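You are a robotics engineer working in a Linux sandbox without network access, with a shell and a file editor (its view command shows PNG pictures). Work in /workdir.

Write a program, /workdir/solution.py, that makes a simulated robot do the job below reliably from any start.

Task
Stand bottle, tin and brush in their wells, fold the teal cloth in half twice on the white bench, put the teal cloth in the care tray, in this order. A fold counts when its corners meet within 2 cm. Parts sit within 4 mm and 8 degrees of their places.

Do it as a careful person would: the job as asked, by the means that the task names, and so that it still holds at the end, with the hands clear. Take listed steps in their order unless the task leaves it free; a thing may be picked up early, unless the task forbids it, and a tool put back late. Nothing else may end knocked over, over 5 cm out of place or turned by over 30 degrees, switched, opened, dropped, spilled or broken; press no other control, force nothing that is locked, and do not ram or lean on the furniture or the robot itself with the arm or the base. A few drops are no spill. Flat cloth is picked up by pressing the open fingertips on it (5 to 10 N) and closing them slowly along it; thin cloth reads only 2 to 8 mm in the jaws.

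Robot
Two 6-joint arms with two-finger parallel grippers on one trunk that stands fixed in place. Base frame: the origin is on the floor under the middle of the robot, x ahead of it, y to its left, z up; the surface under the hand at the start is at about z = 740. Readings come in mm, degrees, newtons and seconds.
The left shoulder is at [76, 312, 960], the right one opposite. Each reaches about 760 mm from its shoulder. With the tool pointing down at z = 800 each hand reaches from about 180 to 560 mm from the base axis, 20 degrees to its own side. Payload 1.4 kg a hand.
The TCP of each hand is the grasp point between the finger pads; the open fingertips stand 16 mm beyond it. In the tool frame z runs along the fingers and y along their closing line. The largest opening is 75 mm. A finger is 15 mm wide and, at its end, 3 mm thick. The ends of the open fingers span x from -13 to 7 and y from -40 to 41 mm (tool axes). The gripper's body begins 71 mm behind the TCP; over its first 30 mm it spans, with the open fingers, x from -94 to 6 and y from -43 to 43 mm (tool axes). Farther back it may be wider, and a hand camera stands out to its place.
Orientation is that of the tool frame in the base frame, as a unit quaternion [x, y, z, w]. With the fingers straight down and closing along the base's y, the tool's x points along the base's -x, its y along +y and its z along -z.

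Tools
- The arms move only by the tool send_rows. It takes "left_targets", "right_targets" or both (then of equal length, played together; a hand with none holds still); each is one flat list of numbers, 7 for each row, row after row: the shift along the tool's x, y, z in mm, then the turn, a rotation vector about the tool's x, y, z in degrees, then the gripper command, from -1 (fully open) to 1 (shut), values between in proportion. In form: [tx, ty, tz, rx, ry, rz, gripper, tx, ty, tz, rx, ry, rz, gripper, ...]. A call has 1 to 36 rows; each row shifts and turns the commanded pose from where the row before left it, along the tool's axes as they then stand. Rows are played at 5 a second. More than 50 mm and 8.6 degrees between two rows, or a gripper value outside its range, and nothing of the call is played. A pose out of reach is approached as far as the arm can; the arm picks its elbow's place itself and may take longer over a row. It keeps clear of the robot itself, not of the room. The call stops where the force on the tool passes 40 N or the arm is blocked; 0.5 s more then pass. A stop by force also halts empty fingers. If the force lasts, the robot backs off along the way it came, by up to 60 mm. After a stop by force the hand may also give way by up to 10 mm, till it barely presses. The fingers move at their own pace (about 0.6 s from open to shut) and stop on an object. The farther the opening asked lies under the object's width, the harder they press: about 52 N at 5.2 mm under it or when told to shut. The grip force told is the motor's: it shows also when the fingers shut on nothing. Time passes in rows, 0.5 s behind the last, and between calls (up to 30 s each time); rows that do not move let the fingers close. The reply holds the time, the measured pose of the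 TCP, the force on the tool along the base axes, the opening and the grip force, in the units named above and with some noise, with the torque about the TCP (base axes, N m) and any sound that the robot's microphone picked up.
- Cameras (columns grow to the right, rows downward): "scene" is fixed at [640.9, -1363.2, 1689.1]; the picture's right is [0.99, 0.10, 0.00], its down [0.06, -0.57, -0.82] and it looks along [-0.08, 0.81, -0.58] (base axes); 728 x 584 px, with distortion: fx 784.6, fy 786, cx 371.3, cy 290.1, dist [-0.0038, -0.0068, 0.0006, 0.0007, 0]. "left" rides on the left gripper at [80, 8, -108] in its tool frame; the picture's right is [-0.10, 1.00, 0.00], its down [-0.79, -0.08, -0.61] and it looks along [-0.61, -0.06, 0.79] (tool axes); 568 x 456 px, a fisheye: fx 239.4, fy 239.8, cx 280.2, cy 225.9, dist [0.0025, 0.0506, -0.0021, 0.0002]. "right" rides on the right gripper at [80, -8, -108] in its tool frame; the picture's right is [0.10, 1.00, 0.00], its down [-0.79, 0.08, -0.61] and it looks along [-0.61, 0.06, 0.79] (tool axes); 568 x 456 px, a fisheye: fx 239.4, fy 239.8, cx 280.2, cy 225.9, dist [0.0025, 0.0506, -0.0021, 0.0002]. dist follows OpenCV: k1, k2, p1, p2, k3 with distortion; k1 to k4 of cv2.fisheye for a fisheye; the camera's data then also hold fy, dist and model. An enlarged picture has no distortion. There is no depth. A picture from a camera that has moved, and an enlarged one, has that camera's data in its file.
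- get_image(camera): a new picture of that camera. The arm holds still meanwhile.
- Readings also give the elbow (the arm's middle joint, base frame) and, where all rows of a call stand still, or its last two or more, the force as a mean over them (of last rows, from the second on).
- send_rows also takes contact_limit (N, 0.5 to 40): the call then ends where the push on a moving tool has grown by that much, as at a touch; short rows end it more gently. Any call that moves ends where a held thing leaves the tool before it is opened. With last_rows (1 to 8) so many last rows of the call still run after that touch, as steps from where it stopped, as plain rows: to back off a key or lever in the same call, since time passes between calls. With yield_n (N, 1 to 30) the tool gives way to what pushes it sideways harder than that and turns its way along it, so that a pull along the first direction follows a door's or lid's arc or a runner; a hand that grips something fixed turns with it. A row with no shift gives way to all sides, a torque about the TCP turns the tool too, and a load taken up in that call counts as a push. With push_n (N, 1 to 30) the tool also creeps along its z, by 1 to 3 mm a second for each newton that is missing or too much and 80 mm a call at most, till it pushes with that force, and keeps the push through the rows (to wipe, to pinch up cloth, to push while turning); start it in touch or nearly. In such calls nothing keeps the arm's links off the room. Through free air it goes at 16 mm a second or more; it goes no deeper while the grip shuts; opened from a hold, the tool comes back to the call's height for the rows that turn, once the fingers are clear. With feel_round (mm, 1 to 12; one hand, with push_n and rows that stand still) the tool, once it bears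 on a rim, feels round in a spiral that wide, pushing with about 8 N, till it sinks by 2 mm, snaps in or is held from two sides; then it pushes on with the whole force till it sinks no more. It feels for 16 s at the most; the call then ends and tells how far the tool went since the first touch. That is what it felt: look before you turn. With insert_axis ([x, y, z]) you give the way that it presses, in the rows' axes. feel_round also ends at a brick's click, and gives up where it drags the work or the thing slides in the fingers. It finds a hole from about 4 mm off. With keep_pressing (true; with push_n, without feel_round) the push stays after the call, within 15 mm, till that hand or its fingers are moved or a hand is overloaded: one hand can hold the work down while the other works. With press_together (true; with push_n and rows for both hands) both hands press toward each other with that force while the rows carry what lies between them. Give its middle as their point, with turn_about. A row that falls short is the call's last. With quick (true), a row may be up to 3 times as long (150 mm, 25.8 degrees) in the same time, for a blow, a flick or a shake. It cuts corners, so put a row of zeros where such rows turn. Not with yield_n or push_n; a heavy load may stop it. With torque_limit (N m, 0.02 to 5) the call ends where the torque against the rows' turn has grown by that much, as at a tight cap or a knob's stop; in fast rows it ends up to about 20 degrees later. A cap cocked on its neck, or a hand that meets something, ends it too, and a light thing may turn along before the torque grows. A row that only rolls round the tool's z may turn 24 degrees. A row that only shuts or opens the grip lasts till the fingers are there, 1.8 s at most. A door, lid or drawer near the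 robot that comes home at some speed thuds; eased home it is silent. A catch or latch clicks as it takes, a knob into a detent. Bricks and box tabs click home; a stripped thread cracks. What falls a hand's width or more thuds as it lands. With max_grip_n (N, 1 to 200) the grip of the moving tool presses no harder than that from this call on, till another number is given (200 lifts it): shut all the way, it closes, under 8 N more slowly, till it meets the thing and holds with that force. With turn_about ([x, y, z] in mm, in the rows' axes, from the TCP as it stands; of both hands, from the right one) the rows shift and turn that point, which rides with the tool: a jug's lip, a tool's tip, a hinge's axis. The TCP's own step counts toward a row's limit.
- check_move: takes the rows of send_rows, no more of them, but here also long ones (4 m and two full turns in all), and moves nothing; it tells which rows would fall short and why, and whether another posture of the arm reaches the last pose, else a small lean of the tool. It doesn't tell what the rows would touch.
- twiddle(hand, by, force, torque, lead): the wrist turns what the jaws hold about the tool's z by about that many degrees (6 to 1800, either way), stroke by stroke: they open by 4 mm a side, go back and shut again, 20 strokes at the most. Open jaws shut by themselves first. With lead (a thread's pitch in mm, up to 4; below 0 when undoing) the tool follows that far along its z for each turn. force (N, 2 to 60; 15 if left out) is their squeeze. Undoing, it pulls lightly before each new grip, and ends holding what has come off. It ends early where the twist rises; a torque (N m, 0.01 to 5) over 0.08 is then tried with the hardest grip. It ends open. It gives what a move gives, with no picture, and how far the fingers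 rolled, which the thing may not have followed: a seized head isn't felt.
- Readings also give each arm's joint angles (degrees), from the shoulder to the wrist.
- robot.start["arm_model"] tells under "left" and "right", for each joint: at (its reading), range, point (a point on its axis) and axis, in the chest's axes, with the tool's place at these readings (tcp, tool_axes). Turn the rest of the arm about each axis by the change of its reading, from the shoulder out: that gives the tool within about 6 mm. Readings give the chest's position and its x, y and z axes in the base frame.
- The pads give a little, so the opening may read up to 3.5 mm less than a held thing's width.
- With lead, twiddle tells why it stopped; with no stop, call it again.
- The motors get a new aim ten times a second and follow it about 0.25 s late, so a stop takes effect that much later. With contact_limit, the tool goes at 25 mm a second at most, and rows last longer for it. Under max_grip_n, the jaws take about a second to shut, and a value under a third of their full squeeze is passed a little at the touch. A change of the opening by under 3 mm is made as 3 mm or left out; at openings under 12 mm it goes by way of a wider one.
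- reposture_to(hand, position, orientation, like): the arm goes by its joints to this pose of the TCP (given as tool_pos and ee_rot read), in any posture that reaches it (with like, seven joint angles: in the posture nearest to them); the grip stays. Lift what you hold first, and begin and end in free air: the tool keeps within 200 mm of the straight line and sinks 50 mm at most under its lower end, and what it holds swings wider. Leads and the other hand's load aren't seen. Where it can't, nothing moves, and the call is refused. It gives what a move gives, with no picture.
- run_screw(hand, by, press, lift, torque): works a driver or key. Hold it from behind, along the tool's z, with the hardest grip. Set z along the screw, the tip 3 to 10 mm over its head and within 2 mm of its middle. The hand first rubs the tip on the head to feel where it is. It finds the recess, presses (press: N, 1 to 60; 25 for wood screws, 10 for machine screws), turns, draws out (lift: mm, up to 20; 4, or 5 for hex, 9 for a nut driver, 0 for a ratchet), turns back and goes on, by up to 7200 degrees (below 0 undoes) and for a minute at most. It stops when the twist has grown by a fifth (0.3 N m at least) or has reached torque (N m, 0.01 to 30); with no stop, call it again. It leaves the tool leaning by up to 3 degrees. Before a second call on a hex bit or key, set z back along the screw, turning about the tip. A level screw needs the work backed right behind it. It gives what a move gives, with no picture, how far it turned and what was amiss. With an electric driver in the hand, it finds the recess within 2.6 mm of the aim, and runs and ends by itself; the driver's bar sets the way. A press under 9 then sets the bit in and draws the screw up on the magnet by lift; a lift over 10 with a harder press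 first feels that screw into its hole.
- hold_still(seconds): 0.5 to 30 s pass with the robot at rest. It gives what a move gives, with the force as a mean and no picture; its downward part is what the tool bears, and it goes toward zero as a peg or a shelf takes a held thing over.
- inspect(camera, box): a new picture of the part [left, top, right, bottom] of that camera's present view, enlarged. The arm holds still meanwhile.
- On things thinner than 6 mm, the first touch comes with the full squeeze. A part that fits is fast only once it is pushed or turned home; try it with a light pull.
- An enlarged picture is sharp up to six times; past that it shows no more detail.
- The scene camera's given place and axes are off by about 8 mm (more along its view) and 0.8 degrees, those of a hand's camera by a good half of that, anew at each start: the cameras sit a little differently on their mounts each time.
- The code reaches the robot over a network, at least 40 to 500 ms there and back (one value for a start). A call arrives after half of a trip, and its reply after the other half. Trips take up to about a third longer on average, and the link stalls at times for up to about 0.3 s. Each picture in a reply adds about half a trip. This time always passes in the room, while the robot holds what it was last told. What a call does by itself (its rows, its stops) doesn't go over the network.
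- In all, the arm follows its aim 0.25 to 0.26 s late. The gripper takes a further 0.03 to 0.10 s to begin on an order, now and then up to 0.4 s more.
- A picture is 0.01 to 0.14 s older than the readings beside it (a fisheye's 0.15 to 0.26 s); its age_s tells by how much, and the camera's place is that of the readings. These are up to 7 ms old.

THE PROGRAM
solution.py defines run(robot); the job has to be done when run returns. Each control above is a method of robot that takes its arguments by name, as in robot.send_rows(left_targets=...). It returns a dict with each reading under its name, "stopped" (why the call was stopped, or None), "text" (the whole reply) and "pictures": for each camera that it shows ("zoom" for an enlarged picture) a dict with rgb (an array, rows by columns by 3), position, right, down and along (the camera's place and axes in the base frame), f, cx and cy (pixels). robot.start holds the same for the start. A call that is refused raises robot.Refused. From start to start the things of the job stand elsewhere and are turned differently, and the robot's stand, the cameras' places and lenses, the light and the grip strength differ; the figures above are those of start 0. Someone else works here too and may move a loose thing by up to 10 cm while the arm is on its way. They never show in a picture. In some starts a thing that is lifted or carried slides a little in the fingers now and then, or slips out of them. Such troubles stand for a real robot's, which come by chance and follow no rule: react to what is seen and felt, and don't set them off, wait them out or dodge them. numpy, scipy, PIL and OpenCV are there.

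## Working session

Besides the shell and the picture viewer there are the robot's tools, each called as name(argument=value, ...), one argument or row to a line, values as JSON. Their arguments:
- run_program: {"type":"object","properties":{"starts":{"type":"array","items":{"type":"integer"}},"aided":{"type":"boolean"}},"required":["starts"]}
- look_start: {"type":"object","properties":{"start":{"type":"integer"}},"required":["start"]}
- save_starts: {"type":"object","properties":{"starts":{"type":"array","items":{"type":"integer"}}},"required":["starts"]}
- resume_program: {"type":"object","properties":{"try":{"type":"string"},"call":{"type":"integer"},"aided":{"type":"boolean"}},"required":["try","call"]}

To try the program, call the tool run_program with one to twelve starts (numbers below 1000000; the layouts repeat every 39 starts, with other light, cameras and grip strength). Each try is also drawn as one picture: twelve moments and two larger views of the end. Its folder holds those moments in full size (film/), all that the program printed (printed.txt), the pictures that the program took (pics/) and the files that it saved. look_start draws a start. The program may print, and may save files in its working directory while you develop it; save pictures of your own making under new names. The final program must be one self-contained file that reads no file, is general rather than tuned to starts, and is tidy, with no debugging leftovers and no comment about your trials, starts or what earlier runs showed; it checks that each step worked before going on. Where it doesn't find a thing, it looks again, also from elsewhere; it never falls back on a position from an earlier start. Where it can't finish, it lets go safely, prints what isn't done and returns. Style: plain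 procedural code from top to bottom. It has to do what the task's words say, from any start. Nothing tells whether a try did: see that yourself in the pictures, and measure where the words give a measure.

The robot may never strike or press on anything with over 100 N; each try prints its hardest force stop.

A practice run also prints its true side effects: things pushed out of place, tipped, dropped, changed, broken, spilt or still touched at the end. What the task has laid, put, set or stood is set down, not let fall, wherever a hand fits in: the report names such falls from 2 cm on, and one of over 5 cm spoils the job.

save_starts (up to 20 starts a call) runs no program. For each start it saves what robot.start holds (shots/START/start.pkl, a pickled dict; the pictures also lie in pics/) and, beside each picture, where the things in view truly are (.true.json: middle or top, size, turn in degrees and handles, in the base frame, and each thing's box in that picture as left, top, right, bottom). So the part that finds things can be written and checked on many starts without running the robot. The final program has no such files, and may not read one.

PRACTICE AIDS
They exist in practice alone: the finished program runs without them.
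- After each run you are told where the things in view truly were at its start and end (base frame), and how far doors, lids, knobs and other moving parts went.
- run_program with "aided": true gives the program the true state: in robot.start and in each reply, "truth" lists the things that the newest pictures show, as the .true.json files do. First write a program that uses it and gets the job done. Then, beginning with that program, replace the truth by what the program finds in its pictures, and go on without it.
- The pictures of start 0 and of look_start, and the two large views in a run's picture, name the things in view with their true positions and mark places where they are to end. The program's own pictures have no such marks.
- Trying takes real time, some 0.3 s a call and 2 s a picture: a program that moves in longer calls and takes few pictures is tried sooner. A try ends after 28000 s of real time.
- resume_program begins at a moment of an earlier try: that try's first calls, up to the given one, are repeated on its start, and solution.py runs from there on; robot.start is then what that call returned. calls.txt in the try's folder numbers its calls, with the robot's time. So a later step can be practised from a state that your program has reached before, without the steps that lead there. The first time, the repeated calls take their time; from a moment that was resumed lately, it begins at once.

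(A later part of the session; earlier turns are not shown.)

```bash
cd /workdir && cat src/d_survey.py
```

```text
# ---------------------------------------------------------------- the cloth and the tray in pictures

CLOTH_SIDE = 343.0
CLOTH_LEVEL = BENCH + 1.5
TEAL = 0.22
TRAY_HALF = (145.0, 111.0)
TRAY_FLOOR = BENCH + 4.0
# For each well: its middle along and across the tray, its rim's height over the bench, its outer half sizes and corner radius.
WELLS = {'bottle': (110.0, 81.5, 24.0, 25.0, 25.0, 25.0),
         'tin': (110.0, 23.5, 17.0, 29.0, 29.0, 29.0),
         'brush': (110.0, -58.0, 18.0, 19.4, 44.4, 2.5)}


def in_tray(tray, points):
    """Points given along, across and over the tray (x, y, yaw), in the base frame."""
    return np.asarray(points, float) @ rotv([0, 0, tray[2]]).T + at(tray, BENCH)


def tray_edges():
    """Points on the tray's top edge and on the wells' rims, their inward normals, and which belong to rims."""
    points, inward = rounded_box(*TRAY_HALF, 12.0, 5.0)
    parts = [(points + 23.0 * UP, inward, np.zeros(len(points), bool))]
    for x, y, z, hx, hy, r in WELLS.values():
        points, inward = rounded_box(hx, hy, r, 3.0)
        parts.append((points + [x, y, z], inward, np.ones(len(points), bool)))
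    return [np.concatenate(column) for column in zip(*parts)]


def tray_hits(cam, tray, reach, rims=True):
    """The tray's edges as found in a picture: model points, pixels and normals."""
    local, inward, rim = tray_edges()
    points, inward = in_tray(tray, local), inward @ rotv([0, 0, tray[2]]).T
    tangents = np.cross(inward, UP)
    light = colours(cam).mean(2)
    hits, n, rise = edge_search(cam, -light, points, tangents, inward, reach)
    ok = ~rim & (rise > 0.04) & (np.sum(unit(cam['position'] - points) * inward, 1) > 0.1)
    ok &= (sample(light, hits - 3 * n) > 0.5) & (sample(light, hits + 3 * n) < 0.7)
    if rims:
        rim_hits, rim_n, rise = edge_search(cam, light, points, tangents, inward, reach)
        hits[rim], n[rim] = rim_hits[rim], rim_n[rim]
        ok |= rim & (rise > 0.012) & (sample(light, rim_hits + 3 * rim_n) < 0.8)
    ok &= ~behind_hand(cam, hits)
    return local[ok], hits[ok], n[ok], rim[ok]


def spot_tray(cam):
    """The tray as the grey rectangle with bench all round it: x, y and yaw, or None."""
    res = 4.0
    grid = level_grid(np.array([520.0, 0.0, BENCH + 14]), (480, 760), res)
    c = sample(colours(cam), project(cam, grid))
    light, teal = c.mean(2), tealness(c) > 0.2
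    plain = (np.ptp(c, axis=2) < 0.45 * c.max(2)) & ~teal
    square = level_grid(np.zeros(3), (220, 220), res)
    best = (0.0, None)
    for limit in (0.6, 0.7, 0.88):
        grey, bench = (plain & (light > limit - 0.5) & (light < limit)).astype(np.float32), ((light > limit) | teal).astype(np.float32)
        for yaw in range(-90, 90, 5):
            d = np.max(np.abs(square @ rotv([0, 0, yaw]))[..., :2] - TRAY_HALF, axis=2)
            inside, ring = (d < -4).astype(np.float32), ((d > 6) & (d < 34)).astype(np.float32)
            score = cv2.filter2D(grey, -1, inside / inside.sum(), borderType=cv2.BORDER_CONSTANT)
            score *= cv2.filter2D(bench, -1, ring / ring.sum(), borderType=cv2.BORDER_CONSTANT)
            k = np.unravel_index(np.argmax(score), score.shape)
            if score[k] > best[0]:
                best = score[k], np.array([*grid[k][:2], yaw])
    log('tray score', best)  #DEV
    return best[1] if best[0] > 0.5 else None


def fit_tray(cam, tray, reaches):
    """The tray's place fitted to its edges, and how many points on the wells' rims agree with it."""
    start, agree = np.array(tray, float), 0
    for reach in reaches:
        local, hits, n, rim = tray_hits(cam, tray, reach, rims=reach < 6)
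        if len(local) < 20:
            return tray, 0
        fit = least_squares(lambda x: np.r_[np.sum((project(cam, in_tray(x, local)) - hits) * n, 1), (x - start) / 20],
                            tray, loss='cauchy', f_scale=max(0.7, reach / 5))
        tray, agree = fit.x, int(np.sum(rim & (np.abs(fit.fun[:-3]) < 1.5)))
    return tray, agree


def cloth_mask(cam):
    """The largest teal patch of a picture, with the pale sheen on its creases."""
    mask = cv2.morphologyEx((tealness(colours(cam)) > cam.get('teal', TEAL)).astype(np.uint8), cv2.MORPH_OPEN, np.ones((3, 3)))
    size = 2 * int(cam['f'] / 260) + 1
    mask = cv2.morphologyEx(mask, cv2.MORPH_CLOSE, np.ones((size, size)))
    count, labels, stats, _ = cv2.connectedComponentsWithStats(mask)
    return labels == 1 + np.argmax(stats[1:, cv2.CC_STAT_AREA]) if count > 1 else mask > 0


def cloth_rim(cam, step=2.0):
    """Evenly spaced points counterclockwise round the cloth as seen, and which of them lie against bare bench."""
    contours = cv2.findContours(cloth_mask(cam).astype(np.uint8), cv2.RETR_EXTERNAL, cv2.CHAIN_APPROX_NONE)[0]
    if not contours or max(len(c) for c in contours) < 60:
        return np.zeros((0, 3)), np.zeros(0, bool)
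    uv = gaussian_filter1d(max(contours, key=len)[:, 0].astype(float), 1.2, axis=0, mode='wrap')
    points = on_level(cam, uv, CLOTH_LEVEL)
    if cv2.contourArea(points[:, :2].astype(np.float32), True) < 0:
        points = points[::-1]
    run = np.r_[0, np.cumsum(norm(np.diff(points, axis=0)))]
    marks = np.linspace(0, run[-1], int(np.clip(run[-1] / step, 20, 3000)), endpoint=False)
    points = np.stack([np.interp(marks, run, points[:, i]) for i in range(3)], -1)
    hits, n, ok = cloth_hits(cam, points, rim_tangents(points), 3)
    return np.where(ok[:, None], on_level(cam, hits, CLOTH_LEVEL), points), ok


def rim_tangents(points):
    return unit(np.roll(points, -2, 0) - np.roll(points, 2, 0))


def cloth_hits(cam, points, tangents, reach):
    c = colours(cam)
    hits, n, rise = edge_search(cam, -c[..., 0], points, tangents, np.cross(UP, tangents), reach)
    inner, outer = sample(c, hits + 4 * n), sample(c, hits - 4 * n)
    return hits, n, (rise > 0.03) & (tealness(inner) > cam.get('teal', TEAL) - 0.02) & (tealness(outer) < 0.12) & (outer[:, 0] > 0.42)


def rim_corner(points, ok, toward):
    """The cloth's corner that stands out most in this direction, and whether both its edges are in plain view."""
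    k = int(np.argmax(points @ toward))
    lines, seen = [], True
    for sense in (-1, 1):
        span = (k + sense * np.arange(2, 11)) % len(points)
        mid = points[span, :2].mean(0)
        normal = np.linalg.svd(points[span, :2] - mid)[2][1]
        lines.append([*normal, normal @ mid])
        seen &= bool(ok[span].mean() > 0.6)
    lines = np.array(lines)
    if abs(np.linalg.det(lines[:, :2])) > 0.5:
        corner = at(np.linalg.solve(lines[:, :2], lines[:, 2]), CLOTH_LEVEL)
        if norm(corner - points[k]) < 6:
            return corner, seen
    return points[k], False


def rim_corners(points, ok):
    """The four corners (near left, near right, far right, far left) and which of them are in plain view."""
    yaw = wrap(cv2.minAreaRect(points[:, :2].astype(np.float32))[2], 90)
    found = [rim_corner(points, ok, along(yaw + a)) for a in (135, -135, -45, 45)]
    return np.array([f[0] for f in found]), np.array([f[1] for f in found])


def side_lengths(corners):
    return norm(corners - np.roll(corners, -1, 0))


def hides(side, pose, points):
    """How far the arm keeps off the scene camera's lines of sight to these points."""
    eye = S['scene_view']['position']
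    joints = np.vstack([links(side, joints_for(side, *pose)[0]), pose[0]])
    body = np.concatenate([np.linspace(a, b, 6) for a, b in zip(joints, joints[1:])]) - eye
    return norm(np.cross(body[:, None], unit(points - eye)[None])).min() - 60


def park_pose(side, points, rank=0):
    """A pose high over the near edge of the bench at which the arm hides the least of these points, or the next best."""
    poses = [(at(arm_base(side) + r * along(-SIGN[side] * a), 1000.0), tool(-SIGN[side] * a, 8))
             for r in (190, 260) for a in ((0, -25, 25) if side == 'left' else (0, -25, -50, -75, 25))]
    poses.sort(key=lambda pose: 0.01 * (abs(pose[0][1] - arm_base(side)[1]) - pose[0][0]) - min(hides(side, pose, points), 30))
    return poses[rank]


def patch(centre, half):
    return level_grid(at(centre, BENCH), (half, half), half / 3).reshape(-1, 3)


def bench_points(half=(240, 480), step=60.0):
    return level_grid(np.array([520.0, 30.0, BENCH]), half, step).reshape(-1, 3)


def park(robot, sides, points=None, rank=0):
    poses = {s: park_pose(s, bench_points() if points is None else points, rank) for s in sides}
    ways = {s: [over(s, where(s)), pose] if where(s)[0][2] < SAFE - 15 else [pose] for s, pose in poses.items()
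            if row_count(where(s), pose, 20.0, 10.0) > 1}
    if ways:
        travel(robot, ways)


def survey(robot):
    """Finds the tray and the open cloth, and rights the scene camera by their sizes. Gives whether it did."""
    cam = picture(robot, 'scene')
    rim, ok = cloth_rim(cam)
    if len(rim) < 300:
        return False
    cloth_cam = close_up(robot, 'scene', np.r_[rim + [15, 15, 0], rim - [15, 15, 0]])
    corners, seen = rim_corners(*cloth_rim(cloth_cam))
    whole = seen & np.roll(seen, -1)
    if not whole.any() or np.abs(side_lengths(corners) - CLOTH_SIDE).max() > 50:
        return False
    corner_pixels = project(cloth_cam, corners)

    def cloth_misfit(x):
        lengths = side_lengths(on_level(moved(cloth_cam['told'], x), corner_pixels, CLOTH_LEVEL))
        return np.r_[whole * (lengths - CLOTH_SIDE) / 1.2, x[:3] / 8, x[3:6] / 0.5]
    x = least_squares(cloth_misfit, np.zeros(6), loss='soft_l1').x
    S['scene_view'] = moved({**cam, **cam['told']}, x)
    tray = spot_tray(S['scene_view'])
    if tray is None:
        return False
    tray_cam = close_up(robot, 'scene', around(at(tray, BENCH), 180, 24))
    fits = [fit_tray(moved({**tray_cam, **tray_cam['told']}, x), tray + [0, 0, turn], (40, 24, 12, 8, 5, 3)) for turn in (0, 90, 180, -90)]
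    tray, agree = max(fits, key=lambda f: f[1])
    if agree < 30:
        return False
    x = np.r_[x, tray]
    for reach in (5, 3):
        local, hits, n, _ = tray_hits(moved({**tray_cam, **tray_cam['told']}, x), x[6:], reach)
        x = least_squares(lambda x: np.r_[cloth_misfit(x), np.sum((project(moved(tray_cam['told'], x), in_tray(x[6:], local)) - hits) * n, 1) / 2],
                          x, loss='soft_l1').x
    log('survey', agree, x, cloth_misfit(x)[:4])  #DEV
    S['scene_error'], S['tray'] = x[:6], np.array([*x[6:8], wrap(x[8])])
    S['scene_view'] = moved({**cam, **cam['told']}, x)
    rim, ok = cloth_rim(moved({**cloth_cam, **cloth_cam['told']}, x))
    S['corners'] = rim_corners(rim, ok)[0]
    ok &= cKDTree(S['corners']).query(rim)[0] > 7
    S['outline'] = rim[ok], rim_tangents(rim)[ok]
    return True


# ---------------------------------------------------------------- fitting the errors of the arms

FINGERTIPS = np.array([[5.5, -39.15, 16.0], [5.5, 40.35, 16.0]])


def finger_points(opening):
    """Corner points of each finger in the tool frame."""
    shape = np.array([[6, 0, 16], [6, 3.5, 16], [-9, 0, 16], [-9, 3.5, 16], [7, 0, 0], [7, 9, 0], [-20, 0, -2], [-20, 9, -2],
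                      [7, 0, -58], [7, 27, -52], [-62, 0, -58], [-62, 27, -52]], float)
    return [(shape + [0, opening / 2, 0]) * [1, sense, 1] for sense in (-1, 1)]


def hand_mask(cam):
    """The part of a hand's picture that the hand itself may cover."""
    if 'hand_mask' not in cam:
        mask = np.zeros(cam['rgb'].shape[:2], np.uint8)
        p, R = cam['hand']
        body = np.array([[x, y, z] for x in (-94, 7) for y in (-46, 46) for z in (-58, -100)], float)
        for part in (*finger_points(cam['opening']), body):
            edges = (part[:, None, None] + (part[None, :, None] - part[:, None, None]) * np.linspace(0, 1, 6)[:, None]).reshape(-1, 3)
            edges = edges[(edges @ R.T + p - cam['position']) @ cam['along'] > 10]
            cv2.fillConvexPoly(mask, cv2.convexHull(np.round(project(cam, edges @ R.T + p)).astype(np.int32)), 1)
        size = 2 * int(cam['f'] / 100) + 1
        cam['hand_mask'] = cv2.dilate(mask, np.ones((size, size)))
    return cam['hand_mask']


def behind_hand(cam, uv):
    return sample(hand_mask(cam), uv) > 0 if 'hand' in cam else np.zeros(len(uv), bool)


def spot_fingertip(cam, guess):
    """The pixel of the point of a dark finger that stands up into the picture near guess, or None."""
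    uv = np.stack(np.meshgrid(np.arange(-30, 30, 0.25), np.arange(-34, 34, 0.25)), -1) + guess
    light = cv2.GaussianBlur(cam['rgb'].max(2).astype(np.float32), (0, 0), 0.6)
    patch = cv2.remap(light, uv[..., 0].astype(np.float32), uv[..., 1].astype(np.float32), cv2.INTER_CUBIC)
    dark, bright = np.percentile(patch[-30:], 8), np.median(patch[:100])
    labels = cv2.connectedComponents((patch < (dark + bright) / 2).astype(np.uint8))[1]
    if bright < 2.2 * dark or not labels[-1].any():
        return None
    finger = labels == np.bincount(labels[-1][labels[-1] > 0]).argmax()
    top = np.nonzero(finger.any(1))[0][0]
    if not (8 < top < 225 and 18 < finger[top + 12].sum() < 34 and 42 < finger[top + 40].sum() < 60):
        return None
    return np.array([uv[top + 6][finger[top + 6], 0].mean(), uv[top, 0, 1]])


def sight(cam, rough):
    """The camera's pose from the cloth's outline and the tray in its picture, with its weight; None where they don't show."""
    points, tangents = S['outline']
    spread = np.array([25, 25, 15, 4, 4, 4.0])
    x = np.zeros(6)
    if rough:
        rim, ok = cloth_rim(cam, 8.0)
        if ok.sum() < 30:
            return None
        uv, tree = project(cam, rim[ok]), cKDTree(points)
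        for scale in (25, 8, 3):
            x = least_squares(lambda x: np.r_[tree.query(on_level(moved(cam, x), uv, CLOTH_LEVEL))[0], x / spread],
                              x, loss='cauchy', f_scale=scale, x_scale=spread, diff_step=None, max_nfev=40).x
    for reach in (8, 4, 2):
        now = moved(cam, x)
        hits, n, ok = cloth_hits(now, points[::2], tangents[::2], reach)
        model, hits, n = points[::2][ok], hits[ok], n[ok]
        if reach < 8:
            now['hand_mask'] = hand_mask(cam)
            local, more, more_n, _ = tray_hits(now, S['tray'], reach, rims=False)
            model, hits, n = np.r_[model, in_tray(S['tray'], local)], np.r_[hits, more], np.r_[n, more_n]
        if len(model) < 70:
            return None
        fit = least_squares(lambda x: np.r_[np.sum((project(moved(cam, x), model) - hits) * n, 1), x / spread],
                            x, loss='cauchy', f_scale=max(0.5, reach / 5))
        x = fit.x
    if np.median(np.abs(fit.fun[:-6])) > 0.45:
        return None
    doubt = np.linalg.inv(fit.jac.T @ fit.jac) * 1.5 + np.diag([0.9, 0.9, 0.9, 0.17, 0.17, 0.17]) ** 2
    seen = moved(cam, x)
    return seen['position'], axes_of(seen), np.linalg.inv(np.linalg.cholesky(doubt))


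def learn(cam):
    """Adds what a hand's picture tells of that arm's errors and fits them anew. Gives the picture with the camera righted."""
    side = cam['side']
    if cam['opening'] > 74:
        p, R = cam['reading']
        for tip in FINGERTIPS:
            uv = spot_fingertip(cam, project(cam['told'], p + R @ tip))
            if uv is not None:
                S['tips'][side].append((tip, rays(cam['told'], uv) @ axes_of(cam['told']).T))
    seen = sight(cam, len(S['sightings'][side]) < 3) if 'outline' in S else None
    if seen:
        S['sightings'][side].append((cam['told'], cam['reading'], *seen))

    def misfit(errors):
        out = [errors / ERROR_SPREAD]
        for told, pose, position, axes, weight in S['sightings'][side]:
            model = as_mounted(side, told, pose, errors)
            out.append(weight @ np.r_[position - model['position'], vec_of(axes.T @ axes_of(model))])
        mounted = as_mounted(side, cam['told'], cam['reading'], errors)
        p, R = true_pose(side, cam['reading'], errors)
        out += [(unit(axes_of(mounted) @ (p + R @ tip - mounted['position'])) - ray)[:2] / 0.004 for tip, ray in S['tips'][side][:12]]
        return np.concatenate(out)
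    S['errors'][side] = least_squares(misfit, S['errors'][side], loss='soft_l1', f_scale=2.0, x_scale=ERROR_SPREAD, max_nfev=12).x
    righted = as_mounted(side, {**cam, **cam['told']}, cam['reading'], S['errors'][side])
    righted.pop('hand_mask', None)
    righted['hand'] = true_pose(side, cam['reading'])
    log_learn(cam, righted, seen)  #DEV
    return righted


def calibrate(robot, side):
    """Looks at the cloth from several postures of one arm. Gives whether enough of them told where the hand is."""
    middle, s = S['corners'].mean(0), SIGN[side]
    far = at(S['tray'], 0) + [40, 40, 0] if side == 'right' else middle + [20, 230, 0]
    views = [(middle + [-110, 110 * s, 0], -25 * s, 0), (middle + [-70, -20 * s, 0], -10 * s, 30),
             (middle + [-130, 170 * s, 0], -95 * s, 0), (far, -50 * s, 15), (middle + [-120, 30 * s, 0], 45 * s, 0)]
    for place, yaw, pitch in views:
        travel(robot, {side: leaned(side, (at(place, BENCH + 175), tool(yaw, pitch)), 8)})
        wait(robot, [side])
        learn(picture(robot, side))
    return len(S['sightings'][side]) >= 3


def find_tray(robot):
    """Finds the tray anew in the scene camera's view. Gives whether it did."""
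    for rank in range(3):
        park(robot, SIDES, patch(S['tray'], 130), rank)
        guess = S['tray']
        if rank:
            guess = spot_tray(picture(robot, 'scene'))
            if guess is None:
                continue
            guess[2] = S['tray'][2] + wrap(guess[2] - S['tray'][2], 180)
        cam = close_up(robot, 'scene', around(at(guess, BENCH), 180, 24))
        tray = fit_tray(cam, guess, (24, 12, 8, 5, 3) if rank else (12, 8, 5, 3))[0]
        local, hits, n, rim = tray_hits(cam, tray, 3)
        fits = np.abs(np.sum((project(cam, in_tray(tray, local)) - hits) * n, 1)) < 1.5
        log('find_tray', rank, tray, np.sum(fits & ~rim), np.sum(fits & rim))  #DEV
        if np.sum(fits) > 70:
            S['tray'] = tray
            return True
    return False


def cloth_in_place(robot):
    """Whether the cloth's outline still lies where the survey saw it."""
    points, tangents = S['outline']
    return cloth_hits(close_up(robot, 'scene', points), points, tangents, 3)[2].mean() > 0.6


def get_bearings(robot):
    """Surveys the bench and fits the errors of both arms. Gives whether it did."""
    picture(robot, 'scene')
    for rank in range(4):
        park(robot, SIDES, rank=rank)
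        if survey(robot):
            S['sightings'] = {s: [] for s in SIDES}
            told = []
            for side in SIDES:
                told.append(calibrate(robot, side))
                park(robot, [side], rank=rank)
            if all(told) and cloth_in_place(robot):
                return True
    return False
```

```bash
cd /workdir && cat src/f_cloth.py
```

```text
# ---------------------------------------------------------------- measuring the cloth

def outline_in(cam):
    """The points of the cloth's outline that lie against bare bench, and their inward normals."""
    rim, ok = cloth_rim(cam)
    if len(rim) and 'hand' not in cam:
        for name, pose in S['things'].items():
            ok &= sample(cv2.dilate(covers(cam, name, pose), np.ones((15, 15))), project(cam, rim)) == 0
    return rim[ok], np.cross(UP, rim_tangents(rim))[ok]


def edge_line(outline, guess, inward, half, depth=40.0):
    """The straight edge across from guess, as a point on it and its inward normal; None where it doesn't show."""
    points, normals = outline
    side = np.cross(inward, UP)
    a, d = (points - guess) @ side, (points - guess) @ inward
    near = (np.abs(a) < half) & (np.abs(d) < depth) & (normals @ inward > 0.85)
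    if near.sum() < max(4, half / 5):
        return None
    fit = least_squares(lambda x: np.r_[x[0] + x[1] * a[near] - d[near], 8 * x[1]], [np.median(d[near]), 0.0], loss=robust(near.sum())).x
    return at(guess + fit[0] * inward, CLOTH_LEVEL), unit(inward - fit[1] * side)


def crossing(a, b):
    return at(np.linalg.solve([a[1][:2], b[1][:2]], [a[0] @ a[1], b[0] @ b[1]]), CLOTH_LEVEL)


def corner_near(outline, guess, one, other, half):
    """The corner near guess between the edges that have these inward normals, or None."""
    corner = None
    for half, depth in ((half, 40.0), (11.0, 10.0)):
        lines = [edge_line(outline, guess + b * (half + 1), a, half, depth) for a, b in ((one, other), (other, one))]
        if None in lines:
            break
        corner = guess = crossing(*lines)
    return corner


def spot_cloth(robot, rank):
    """Takes the hands out of the way and looks at the cloth. Gives the enlarged picture, or None."""
    park(robot, SIDES, patch(S['corners'].mean(0), 200), rank)
    rim = cloth_rim(picture(robot, 'scene'))[0]
    return zoom_on(robot, 'scene', rim, 25.0) if len(rim) > 100 else None


def measure_cloth(cam):
    """Finds the corners (near left, near right, far right, far left) of the cloth as it lies. Gives how many of its sides show."""
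    rim, outline = cloth_rim(cam)[0], outline_in(cam)
    yaw = wrap(cv2.minAreaRect(rim[:, :2].astype(np.float32))[2], 90)
    lines, corners, shown = [], [], 0
    for inward in (along(yaw + a) for a in (0, 90, 180, 270)):
        side = np.cross(inward, UP)
        guess = inward * np.percentile(rim @ inward, 3) + side * (np.min(rim @ side) + np.ptp(rim @ side) / 2)
        line = edge_line(outline, guess, inward, np.ptp(rim @ side) / 2 - 15, 25.0)
        lines.append(line or (guess, inward))
        shown += line is not None
    for a, b in zip(lines[-1:] + lines, lines):
        fine = (corner_near(outline, crossing(a, b), a[1], b[1], half) for half in (25.0, 55.0))
        corners.append(next((corner for corner in fine if corner is not None), crossing(a, b)))
    S['corners'], S['cloth_view'] = np.array(corners), cam
    log_cloth('measured', 4 - shown, cam)  #DEV
    return shown


def cloth_axes():
    """The directions of the cloth's sides: away from the robot, and to the left."""
    c = S['corners']
    yaw = heading(c[2] + c[3] - c[0] - c[1] + np.cross(c[0] + c[3] - c[1] - c[2], UP))
    return along(yaw), along(yaw + 90)


def count_folds(robot):
    """How often the cloth on the bench is folded in half, by its size; None where that fits none of its shapes in any view."""
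    for rank in (0, 0, 1, 2, 3):
        cam = spot_cloth(robot, rank)
        shown = measure_cloth(cam) if cam else 0
        for folds, (shape, least) in enumerate((([1, 1], 3), ([1, 0.5], 3), ([0.5, 0.5], 2))):
            excess = side_lengths(S['corners']) - CLOTH_SIDE * np.tile(shape, 2)
            if shown >= least and excess.min() > -30 and np.sort(excess)[2] < 30 and excess.max() < 60:
                return folds
    return None


def ruffles():
    """The points well inside the folded cloth at which a loose flap showed when it was measured."""
    cam, grid = S['cloth_view'], level_grid(S['corners'].mean(0), (130, 130), 1.0)
    uv = project(cam, grid)
    inside = cv2.erode(sample(cloth_mask(cam).astype(np.uint8), uv) * in_view(cam, uv), np.ones((41, 41))) > 0
    light = np.log(cv2.GaussianBlur(sample(colours(cam)[..., 1], uv), (0, 0), 1.0) + 0.02)
    return grid[inside & (norm(np.stack(np.gradient(light), -1)) > 0.03)]


def bench_edge():
    """How far ahead the bench begins, by the scene camera's last view."""
    cam, nearest = S['scene_view'], min(S['tray'][0] - TRAY_HALF[0], S['corners'][:, 0].min())
    steps = np.arange(nearest - 130, nearest + 12, 2.0)
    grid = np.stack(np.meshgrid(steps, S['tray'][1] + np.arange(-200, 560, 20.0), [BENCH]), -1)[:, :, 0]
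    rise = np.median(gaussian_filter1d(sample(colours(cam).mean(2), project(cam, grid)), 1.5, axis=1, order=1), axis=0)
    return steps[np.argmax(rise)] if rise.max() > 0.025 else nearest


# ---------------------------------------------------------------- handling the cloth

def squeeze(side):
    return S['last'][side + '_grasp_force']


def plies(side):
    """About how many layers of cloth the jaws hold."""
    return width(side) / (1.5 - 0.009 * squeeze(side))


def fingertips(side):
    p, R = where(side)
    return p + R @ [-1.0, 0.0, 16.0]


def tips_at(point, yaw, pitch=0.0, tilt=0.0):
    """The hand's pose with the middle of its fingertips over point and their lowest corners on its level."""
    R = tool(yaw, pitch, tilt)
    return point - R @ [-1.0, 0.0, 16.0] + 6.5 * abs(np.sin(np.radians(pitch))) * UP, R


def pitch_for(side, point, yaw, tilt=0.0, wish=0.0):
    """The pitch nearest to wish with which the fingertips reach a point, else the one that comes nearest to it."""
    best = -np.inf, 0
    for pitch in sorted(range(-20, 47, 2), key=lambda a: abs(a - wish)):
        pose = tips_at(point, yaw, pitch, tilt)
        room = room_at(side, pose)
        best = max(best, (min(room, joints_for(side, *reading_for(side, pose))[0][2] - 43) if room > 0 else room - 50, pitch))
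        if best[0] >= 3:
            break
    return best[1]


def reach_to(side, point, yaw, tilt=0.0, wish=0.0):
    """The hand's pose with the lowest corners of its fingers at point, pitched as its reach asks."""
    pitch = pitch_for(side, point + 4 * along(yaw), yaw, tilt, wish)
    return tips_at(point + np.clip(2.0 * pitch, -7.0, 6.5) * np.cos(np.radians(pitch)) * along(yaw), yaw, pitch, tilt)


def angles_of(R):
    """Yaw, tilt and pitch of a hand with these axes."""
    yaw = wrap(heading(R[:, 1]) - 90)
    return yaw, np.degrees(np.arcsin(R[2, 1])), np.degrees(np.arcsin(R[:, 2] @ along(yaw)))


def carry(robot, tracks, step=16.0, opening=None):
    """Takes the fingertips through their points, each with a yaw and perhaps a tilt and a pitch, which gives way to what their reach asks."""
    rows = {}
    for s in tracks:
        p, R = true_pose(s, S['aim'][s])
        yaw, tilt, pitch = angles_of(R)
        rows[s] = [np.r_[p - tips_at(np.zeros(3), yaw, pitch, tilt)[0], yaw, tilt, pitch]]
    for there in zip(*tracks.values()):
        there = {s: np.r_[(*point, 0.0, 0.0)][:6] for s, point in zip(tracks, there)}
        n = int(max(max(norm((there[s] - rows[s][-1])[:3]) / step, norm((there[s] - rows[s][-1])[3:5]) / 4) for s in tracks)) + 1
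        for s in tracks:
            rows[s] += list(np.linspace(rows[s][-1], there[s], n + 1)[1:])
    goals = {}
    for s in tracks:
        need = np.array([rows[s][0][5]] + [pitch_for(s, row[:3], *row[3:]) for row in rows[s][1:]])
        ease = 3.0 * np.abs(np.subtract.outer(*[np.arange(len(need))] * 2))
        pitches = np.maximum(need - ease, 0).max(1) + np.minimum(need + ease, 0).min(1)
        goals[s] = [tips_at(row[:3], row[3], pitch, row[4]) for row, pitch in zip(rows[s][1:], pitches[1:])]
    move(robot, goals, step=45.0, turn=8.0, opening=opening)
    return {s: poses[-1] for s, poses in goals.items()}


def press(robot, poses, opening, push):
    """Brings the fingertips down on the cloth."""
    set_grip(robot, poses, opening)
    above = {s: raised(pose, 4) for s, pose in poses.items()}
    move(robot, above, step=15)
    settle(robot, above, 0.7, 3)
    wait(robot, poses, 7, push_n=push)


def lift_off(robot, sides, by):
    """Raises hands that have pressed on something."""
    low = {s: reading(s)[0][2] for s in sides}
    for rise in (24, 12, 12, 12, 12):
        down = {s: rise * UP for s in sides if reading(s)[0][2] < low[s] + 6}
        if down:
            nudge(robot, down, step=8)
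    take_up(sides)
    return carry(robot, {s: [(at(fingertips(s), BENCH + by), *angles_of(where(s)[1]))] for s in sides})


def pinch(robot, edges, opening, push, tilt, lead):
    """Presses the fingertips down astride the cloth's edge and closes them along it, the inner one staying where it pins the layers.

    Edges gives for each hand a point of the edge, its inward normal and the hand's yaw. Gives where the fingertips came down."""
    poses = {s: reach_to(s, p + inward * (opening / 2 - 4), yaw, tilt * np.sign(along(yaw + 90) @ inward)) for s, (p, inward, yaw) in edges.items()}
    press(robot, poses, opening, push)
    spots = {s: fingertips(s) for s in edges}
    log('pressed', [(np.round(where(s)[0] - poses[s][0], 1), np.round(vec_of(poses[s][1].T @ where(s)[1]), 1)) for s in edges])  #DEV
    steps = [*np.linspace(opening, 12, int((opening - 12) / 3.3) + 1)[1:], 0.0]
    play(robot, {s: [(S['aim'][s][0] + inward * ((opening - max(w, 3)) / 2 + lead * k / len(steps)), S['aim'][s][1], grip_for(w))
                     for k, w in enumerate(steps, 1)] for s, (_, inward, _) in edges.items()}, push_n=push)
    for _ in range(2):
        if any(width(s) > 10.5 for s in edges):
            set_grip(robot, edges, 0, 1, push_n=push)
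    log('PINCH', [(width(s), squeeze(s), round(plies(s), 1)) for s in edges], [round((fingertips(s) - e[0]) @ e[1], 1) for s, e in edges.items()])  #DEV
    return spots


def pat(robot, tracks):
    """Takes the fingertips through their points and presses the cloth flat under the last ones."""
    poses = carry(robot, tracks)
    press(robot, {s: raised(pose, BENCH + 3 - tracks[s][-1][0][2]) for s, pose in poses.items()}, 24, 8)
    lift_off(robot, list(tracks), 55)


def lies_still(robot):
    """Whether the scene camera sees no cloth outside the place where it was measured."""
    before = np.r_[cloth_rim(S['cloth_view'])[0], S['corners']]
    hull = cv2.convexHull(before[:, :2].astype(np.float32))
    depths = np.array([cv2.pointPolygonTest(hull, tuple(p[:2]), True) for p in outline_in(zoom_on(robot, 'scene', before, 60.0))[0]])
    log('STILL', len(depths), np.sum(depths < -3), np.sum(depths < -7))  #DEV
    return np.sum(depths < -7) < 25


def outline_round(robot, side, point):
    """The cloth's outline as a hand's camera sees it round a point, also where a sheen makes the cloth pale."""
    cam = picture(robot, side)
    return max((outline_in({**cam, 'teal': teal}) for teal in (TEAL, 0.15)), key=lambda outline: np.sum(norm(outline[0] - point) < 50))


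def edge_point(robot, side, point, inward):
    """The point of the cloth's edge that a hand's camera sees across from point, else point itself."""
    line = edge_line(outline_round(robot, side, point), point, inward, 20.0)
    log('edge', line and line[0] - point)  #DEV
    return line[0] if line else point


def hover(robot, edges, opening):
    """Takes the hands to a little over the edges that they are to pinch. Gives whether they got there and the cloth still lies as measured."""
    set_grip(robot, edges, 75)
    poses = {s: reach_to(s, p + inward * (opening / 2 - 4) + 45 * UP, yaw) for s, (p, inward, yaw) in edges.items()}
    if go_to(robot, poses) and go_to(robot, poses):
        return False
    wait(robot, edges)
    return lies_still(robot)


def take_edges(robot, edges, opening, push, lead, least):
    """Pinches the edges, again where a hand has no more than least layers or has jammed. Gives where each took hold, or None."""
    sides, spots = list(edges), {}
    for tilt in (1.5, 2.3, 0.7):
        spots.update(pinch(robot, edges, opening, push, tilt, lead))
        edges = {s: edge for s, edge in edges.items() if not least < plies(s) < 7.5}
        if not edges:
            return spots
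        set_grip(robot, edges, 30, push_n=2)
        lift_off(robot, edges, 45)
        set_grip(robot, edges, 75)
        edges = {s: (p + inward * min((edge_point(robot, s, p, inward) - p) @ inward, 0), inward, yaw) for s, (p, inward, yaw) in edges.items()}
    set_grip(robot, sides, 75)
    lift_off(robot, sides, 60)
    return None


def slide(robot, points, shift):
    """Presses on the cloth at the first of these points that is in easy reach, and slides it."""
    options = [(s, point) for point in points for s in SIDES]
    side, point = min(options, key=lambda o: max(10, *(abs(pitch_for(o[0], o[1] + d, 0)) for d in (0, shift))))
    pitch = max(pitch_for(side, point + d, 0) for d in (0, shift))
    pose = tips_at(point, 0, pitch)
    go_to(robot, {side: reach_to(side, point + 45 * UP, 0)})
    press(robot, {side: pose}, 50, 5)
    goal = where(side)[0] + shift
    for _ in range(3):
        if (goal - where(side)[0]) @ unit(shift) > 10:
            nudge(robot, {side: at(goal - where(side)[0], 0)}, step=12, push_n=5)
    lift_off(robot, [side], 60)


def lay_ready(robot):
    """Slides the open cloth clear of the tray and the bench's edge, to where both hands reach it. Gives whether it still lies open."""
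    for _ in range(3):
        c, edge = S['corners'], bench_edge()
        S['work'] = np.array([max(470, edge + 178), max(130, S['tray'][1] + TRAY_HALF[1] + 232), BENCH])
        shift = np.array([max(max(255, edge + 25) - c[:2, 0].min(), 0), S['work'][1] - c[:, 1].mean(), 0])
        log('work', edge, S['work'], 'shift', shift)  #DEV
        if shift[0] < 10 and abs(shift[1]) < 25:
            break
        points = [c.mean(0) + unit(shift) * lead + [-back, 0, 0] for lead in (125, 90, 50, 0) for back in (0, 25, 50)]
        slide(robot, points, shift + 3 * unit(shift))
        S['corners'] = c + shift
        if count_folds(robot) != 0:
            return False
    return True


def first_fold(robot):
    """Lays the near corners on the far ones with both hands."""
    opening, inset = 40.0, 10.0
    if not lay_ready(robot):
        return
    ahead, left = cloth_axes()

    def edges_at(corners):
        return {s: (corner - SIGN[s] * inset * left, ahead, heading(ahead) - 90 * SIGN[s]) for s, corner in zip(SIDES, corners)}
    if not hover(robot, edges_at(S['corners']), opening):
        return
    corners = [corner_near(outline_round(robot, s, corner), corner, ahead, -SIGN[s] * left, 22.0) for s, corner in zip(SIDES, S['corners'])]
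    corners = [afar if near is None else near for near, afar in zip(corners, S['corners'])]
    log('corners', np.array(corners) - S['corners'][:2])  #DEV
    if not take_edges(robot, edges_at(corners), opening, 9, 1.5, 1.5):
        return
    half = norm(fingertips('left') - fingertips('right')) / 2 - 0.25
    aside = (fingertips('left') + fingertips('right') - sum(corners)) @ left / 2 - 4
    log('aside', aside, half)  #DEV
    lift_off(robot, SIDES, 30)
    start = (fingertips('left') + fingertips('right')) / 2
    end = S['work'] + [-250, 0, 120]
    end[0] = min(end[0], start[0] - 10) if start[0] > 235 else end[0]
    carry(robot, {s: [(p + [0, SIGN[s] * half, 0], -90 * SIGN[s]) for p in (at((start + end) / 2, BENCH + 80), end)] for s in SIDES})
    dev_grips(robot, SIDES)  #DEV
    far = {s: at(end + [255, SIGN[s] * CLOTH_SIDE / 2, 0], CLOTH_LEVEL) for s in SIDES}
    outline = outline_in(zoom_on(robot, 'scene', np.array(list(far.values())), 100.0))
    seen = {s: corner_near(outline, far[s], along(180), along(-90 * SIGN[s]), 35.0) for s in SIDES}
    log_cloth('dragged', seen)  #DEV
    shifts = [seen[s] - far[s] for s in SIDES if seen[s] is not None] or [np.zeros(3)]
    far = {s: far[s] + shifts[0] if seen[s] is None else seen[s] for s in SIDES}
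    S['corners'] = np.array([far['left'] - [170, 0, 0], far['right'] - [170, 0, 0], far['right'], far['left']])

    # The pinched corners trail the fingers by a tail, which is the shorter the more cloth lies spread ahead of them.
    spread = {s: (far[s] - fingertips(s))[0] - 250 if seen[s] is not None else 0.0 for s in SIDES}
    tails = {s: tail - np.clip(spread[s] - 3, 0, 20) for s, tail in zip(SIDES, (36.0, 26.0))}
    log('tails', tails)  #DEV

    def way(points, trailing=True):
        left = unit(far['left'] - far['right'])
        ahead, middle = np.cross(left, UP), at(far['left'] + far['right'], 2 * BENCH) / 2
        middle = middle + DEV.get('bias', 0) * left  #DEV
        return {s: [(middle + (a - trailing * tails[s]) * ahead + (aside + SIGN[s] * half) * left + h * UP, heading(ahead) - 90 * SIGN[s])
                    for a, h in points] for s in SIDES}
    carry(robot, way([(-155, 130), (-92, 94), (-38, 46)]))
    for s in SIDES:
        seen = corner_near(outline_in(picture(robot, s)), far[s], along(180), along(-90 * SIGN[s]), 18.0)
        log('far corner', s, None if seen is None else seen - far[s])  #DEV
        far[s] = seen if seen is not None and norm(seen - far[s]) < 25 else far[s]
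    log_cloth('near the end', far)  #DEV
    settle(robot, carry(robot, way([(-8, 16), (0, 8.5)])), 1.5, 2)
    log('release', [fingertips(s) for s in SIDES], [width(s) for s in SIDES])  #DEV
    set_grip(robot, SIDES, 24)

    # The fingers stroke the tails out and press the creases of the pinch flat.
    carry(robot, way([(2, 10), (2, 32)], False), 6.0)
    log_cloth('stroked')  #DEV
    pat(robot, way([(-21, 32)], False))
    dev_grips(robot, SIDES)  #DEV


def lifts_all(robot, side, point, inward, yaw):
    """Lifts a pinched edge, and lays it back if a layer stays behind. Gives whether all came along."""
    tips = at(fingertips(side), BENCH)
    lift_off(robot, [side], 45)
    carry(robot, {side: [(tips + 30 * inward + 60 * UP, yaw)]})
    rim = cloth_rim(close_up(robot, 'scene', around(point + 40 * inward + 20 * UP, 100)))[0] - point
    behind = rim[np.abs(rim @ np.cross(inward, UP)) < 15] @ inward
    log('LIFT', round(np.min(behind, initial=99)), round(plies(side), 1))  #DEV
    if np.min(behind, initial=99) > 30:
        return True
    carry(robot, {side: [(tips + 5 * inward + 35 * UP, yaw), (tips - 4 * inward + 9 * UP, yaw)]})
    set_grip(robot, [side], 24)
    carry(robot, {side: [(at(point, BENCH + height) - 12 * inward, yaw) for height in (9, 55)]}, 6.0)
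    return False


def second_fold(robot):
    """Lays the right end of the folded cloth on its left end."""
    side, across, opening = 'left', 82.0, 46.0
    ahead, left = cloth_axes()
    yaw, c = heading(ahead), S['corners']
    point = c[2] - across * ahead
    if not hover(robot, {side: (point, left, yaw)}, opening):
        return
    point = edge_point(robot, side, point, left)
    spots = take_edges(robot, {side: (point, left, yaw)}, opening, 10, 10.0, 3.7)
    if not spots or not lifts_all(robot, side, point, left, yaw):
        return
    across = (c[2] - spots[side]) @ ahead
    drag = max(c[3][1] - max(185, S['tray'][1] + TRAY_HALF[1] + 390), 10)
    end = at(c[3] - across * ahead - drag * left, BENCH)
    carry(robot, {side: [(end + y * left + h * UP, yaw) for y, h in ((-280, 55), (-260, 70), (-190, 80))]})

    # The hand's camera tells where the left end has been drawn to.
    cam, corner = picture(robot, side), end + across * ahead
    seen, line = corner_near(outline_in(cam), corner, -ahead, -left, 30.0), edge_line(outline_in(cam), end, -left, 70.0)
    log_cloth('dragged2', seen, line, corner)  #DEV
    if seen is not None and line is not None:
        corner, left = on_level(cam, project(cam, seen), BENCH + 9) - 3.5 * ahead, -line[1]
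        ahead = np.cross(left, UP)
    log('SCENE', corner, across)  #DEV
    end, yaw = at(corner - across * ahead, BENCH), heading(ahead)
    S['corners'] = c + at(end - 86 * left - c.mean(0), 0)

    # A quick, steep landing keeps the loose corners spread; it is aimed short and low by what the arm trails.
    def way(points):
        return {side: [(end + x * ahead + y * left + h * UP, yaw) for x, y, h in points]}
    p, R = carry(robot, way([(0, -119, 68), (-2, -59, 47), (-3, -40.5, 16), (-3, -38, 5)]), 20.0)[side]
    log('landed', fingertips(side) - end)  #DEV
    settle(robot, {side: (p + 3 * ahead + 2 * left + 7 * UP, R)}, 1.5, 2)
    log('release', fingertips(side), width(side))  #DEV
    snap(robot, end - 86 * left, 130)  #DEV
    set_grip(robot, [side], 24)
    carry(robot, way([(0, -19, 14), (0, -4, 15), (0, 11, 17), (0, 11, 50)]), 6.0)
    snap(robot, end - 86 * left, 130)  #DEV
    log_cloth('stroked2')  #DEV

    # A stroke along the edge runs out what the inner layers have humped up under the corner.
    settle(robot, carry(robot, way([(across - 70, -16, 40), (across - 70, -16, 12.5)])), 1.5, 2)
    carry(robot, way([(across - 20, -16, 12.5)]), 7.0)
    pat(robot, way([(across - 20, -16, 12.5)]))
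    dev_top(robot, side, end - 60 * left, yaw)  #DEV


def smooth(robot):
    """Strokes out a corner that the second fold has left turned over. Gives whether the cloth then lies folded twice."""
    side = 'left'
    for low in (17, 14, 12):
        rough, c = ruffles(), S['corners']
        log('RUFFLES', len(rough))  #DEV
        if len(rough) < 450:
            break
        ahead, left = cloth_axes()
        near = (c[3] - rough.mean(0)) @ ahead > 55
        corner, inward, yaw = at(c[0 if near else 3], BENCH), ahead if near else -ahead, heading(ahead)
        way = [corner + a * inward - b * left + h * UP for a, b, h in ((163 - 4 * low, 120, low), (89 - 2 * low, 65, low), (25, 20, 27), (15, -5, 33))]
        set_grip(robot, [side], 14)
        go_to(robot, {side: reach_to(side, at(way[0], BENCH + 70), yaw)})
        settle(robot, carry(robot, {side: [(way[0], yaw)]}), 1.5, 2)
        carry(robot, {side: [(p, yaw) for p in way[1:]]}, 7.0)
        carry(robot, {side: [(at(way[-1], BENCH + 70), yaw)]})
        if count_folds(robot) != 2:
            return False
    return True


def stow_way(start):
    """The fingertips' points and tilts from start over the tray's wall and along the middle of the cloth's place."""
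    wall = TRAY_HALF[1]
    aside, run = (start - in_tray(S['tray'], [-34, wall, 0])) @ rotv([0, 0, S['tray'][2]])[:, :2]
    way = [(0.9, wall + run - 15, 20, 55), (0.4, wall + run - 65, 40, 45), (0, wall + 0.3 * run, 50, 45), (0, wall + 10, 59, 45),
           (0, 40, 59, 45), (0, -20, 54, 45), (0, -64, 44, 45), (0, -64, 17, 45)]
    return [(in_tray(S['tray'], [-34 + share * aside, across, height]), tilt) for share, across, height, tilt in way]


def scoop(robot, side, point, yaw, inward, opening=30.0):
    """Slides the lower finger of the tilted hand under a crease and shuts the jaws on all its layers."""
    R = tool(yaw, 0, 62)
    pose = at(point, BENCH) - 14 * inward - R @ [-1.0, -opening / 2 - 3.5, 16.0], R
    set_grip(robot, [side], opening)
    move(robot, {side: [raised(pose, 40), raised(pose, 6)]})
    settle(robot, {side: raised(pose, 4)}, 0.7, 3)
    nudge(robot, {side: -9 * UP}, step=3)
    nudge(robot, {side: 36 * inward}, step=4)
    p, R = S['aim'][side]
    play(robot, {side: [(p - R[:, 1] * (opening - max(w, 6)) / 2, R, grip_for(w)) for w in (25, 20, 15, 11, 0, 0)]})
    take_up([side])
    log('PINCH', [(width(side), squeeze(side), round(plies(side), 1))], [round((fingertips(side) - point) @ inward, 1)])  #DEV


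def stow_cloth(robot):
    """Draws the folded cloth by its last crease over the tray's wall into the tray."""
    side = 'right'
    if not find_tray(robot):
        return
    crease = (S['corners'][1:3].mean(0) - at(S['tray'], BENCH)) @ along(S['tray'][2] + 90)
    if crease < TRAY_HALF[1]:
        point = at(S['corners'][1:3].mean(0), TRAY_FLOOR + 10) + 30 * along(S['tray'][2] + 90)
        return slide(robot, [point], in_tray(S['tray'], [-34, -62, 14]) - point)
    if not smooth(robot):
        return
    ahead, left = cloth_axes()
    yaw, turn, c = heading(ahead), S['tray'][2], S['corners']
    point = (c[1] + c[2]) / 2

    def merit(skew):
        gap, room = way_gap(side, [tips_at(p, turn - skew, 0, tilt) for p, tilt in [(point + 14 * UP, 62)] + stow_way(point + 20 * left)], 8)
        return min(gap - 14, room - 12, 0) - 0.01 * skew
    skew = max(range(0, 36, 5), key=merit)
    log('STOW pitch', skew, merit(skew), point)  #DEV
    if not hover(robot, {side: (point, left, yaw)}, 30.0):
        return
    scoop(robot, side, edge_point(robot, side, point, left), yaw - skew, left)
    if plies(side) > 2.5:
        carry(robot, {side: [(p, turn - skew, tilt) for p, tilt in stow_way(fingertips(side))]}, 14.0)
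    snap(robot, at(S['tray'], BENCH), 160)  #DEV
    set_grip(robot, [side], 24)
    out = fingertips(side) - 22 * along(turn + 90) + 16 * UP
    carry(robot, {side: [(out, turn - skew, 40), (at(out, BENCH + 90) - 10 * along(turn + 90), turn - skew, 20)]})
    S['corners'] = S['corners'] + in_tray(S['tray'], [-34, 0, 0]) - at(c.mean(0), BENCH)


def lies_in_tray(robot):
    """Whether the folded cloth lies inside the walls of its place in the tray."""
    for rank in range(2):
        cam = spot_cloth(robot, rank)
        if cam is not None:
            rim = (on_level(cam, project(cam, cloth_rim(cam)[0]), BENCH + 12) - in_tray(S['tray'], [-34, 0, 0])) @ rotv([0, 0, S['tray'][2]])
            log_cloth('end', cam)  #DEV
            log('INTRAY', rim.min(0)[:2], rim.max(0)[:2], round(wrap(cv2.minAreaRect(rim[:, :2].astype(np.float32))[2], 90)))  #DEV
            if np.abs(rim[:, :2] - [0, 7]).max() < 122 and np.abs(rim[:, 0]).max() < 116 and np.ptp(rim[:, :2], axis=0).min() > 140:
                return True
    return False


def fold_and_stow(robot):
    """Folds the cloth twice and lays it in the tray, measuring it after each step. Gives how many of these steps are done."""
    steps, attempts, done = (first_fold, second_fold, stow_cloth), [0, 0, 0], 0
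    folds = count_folds(robot)
    while folds is not None and attempts[folds] < 3:
        done = folds
        steps[folds](robot)
        attempts[folds] += 1
        if folds == 2 and lies_in_tray(robot):
            return 3
        folds = count_folds(robot)
    return done
```

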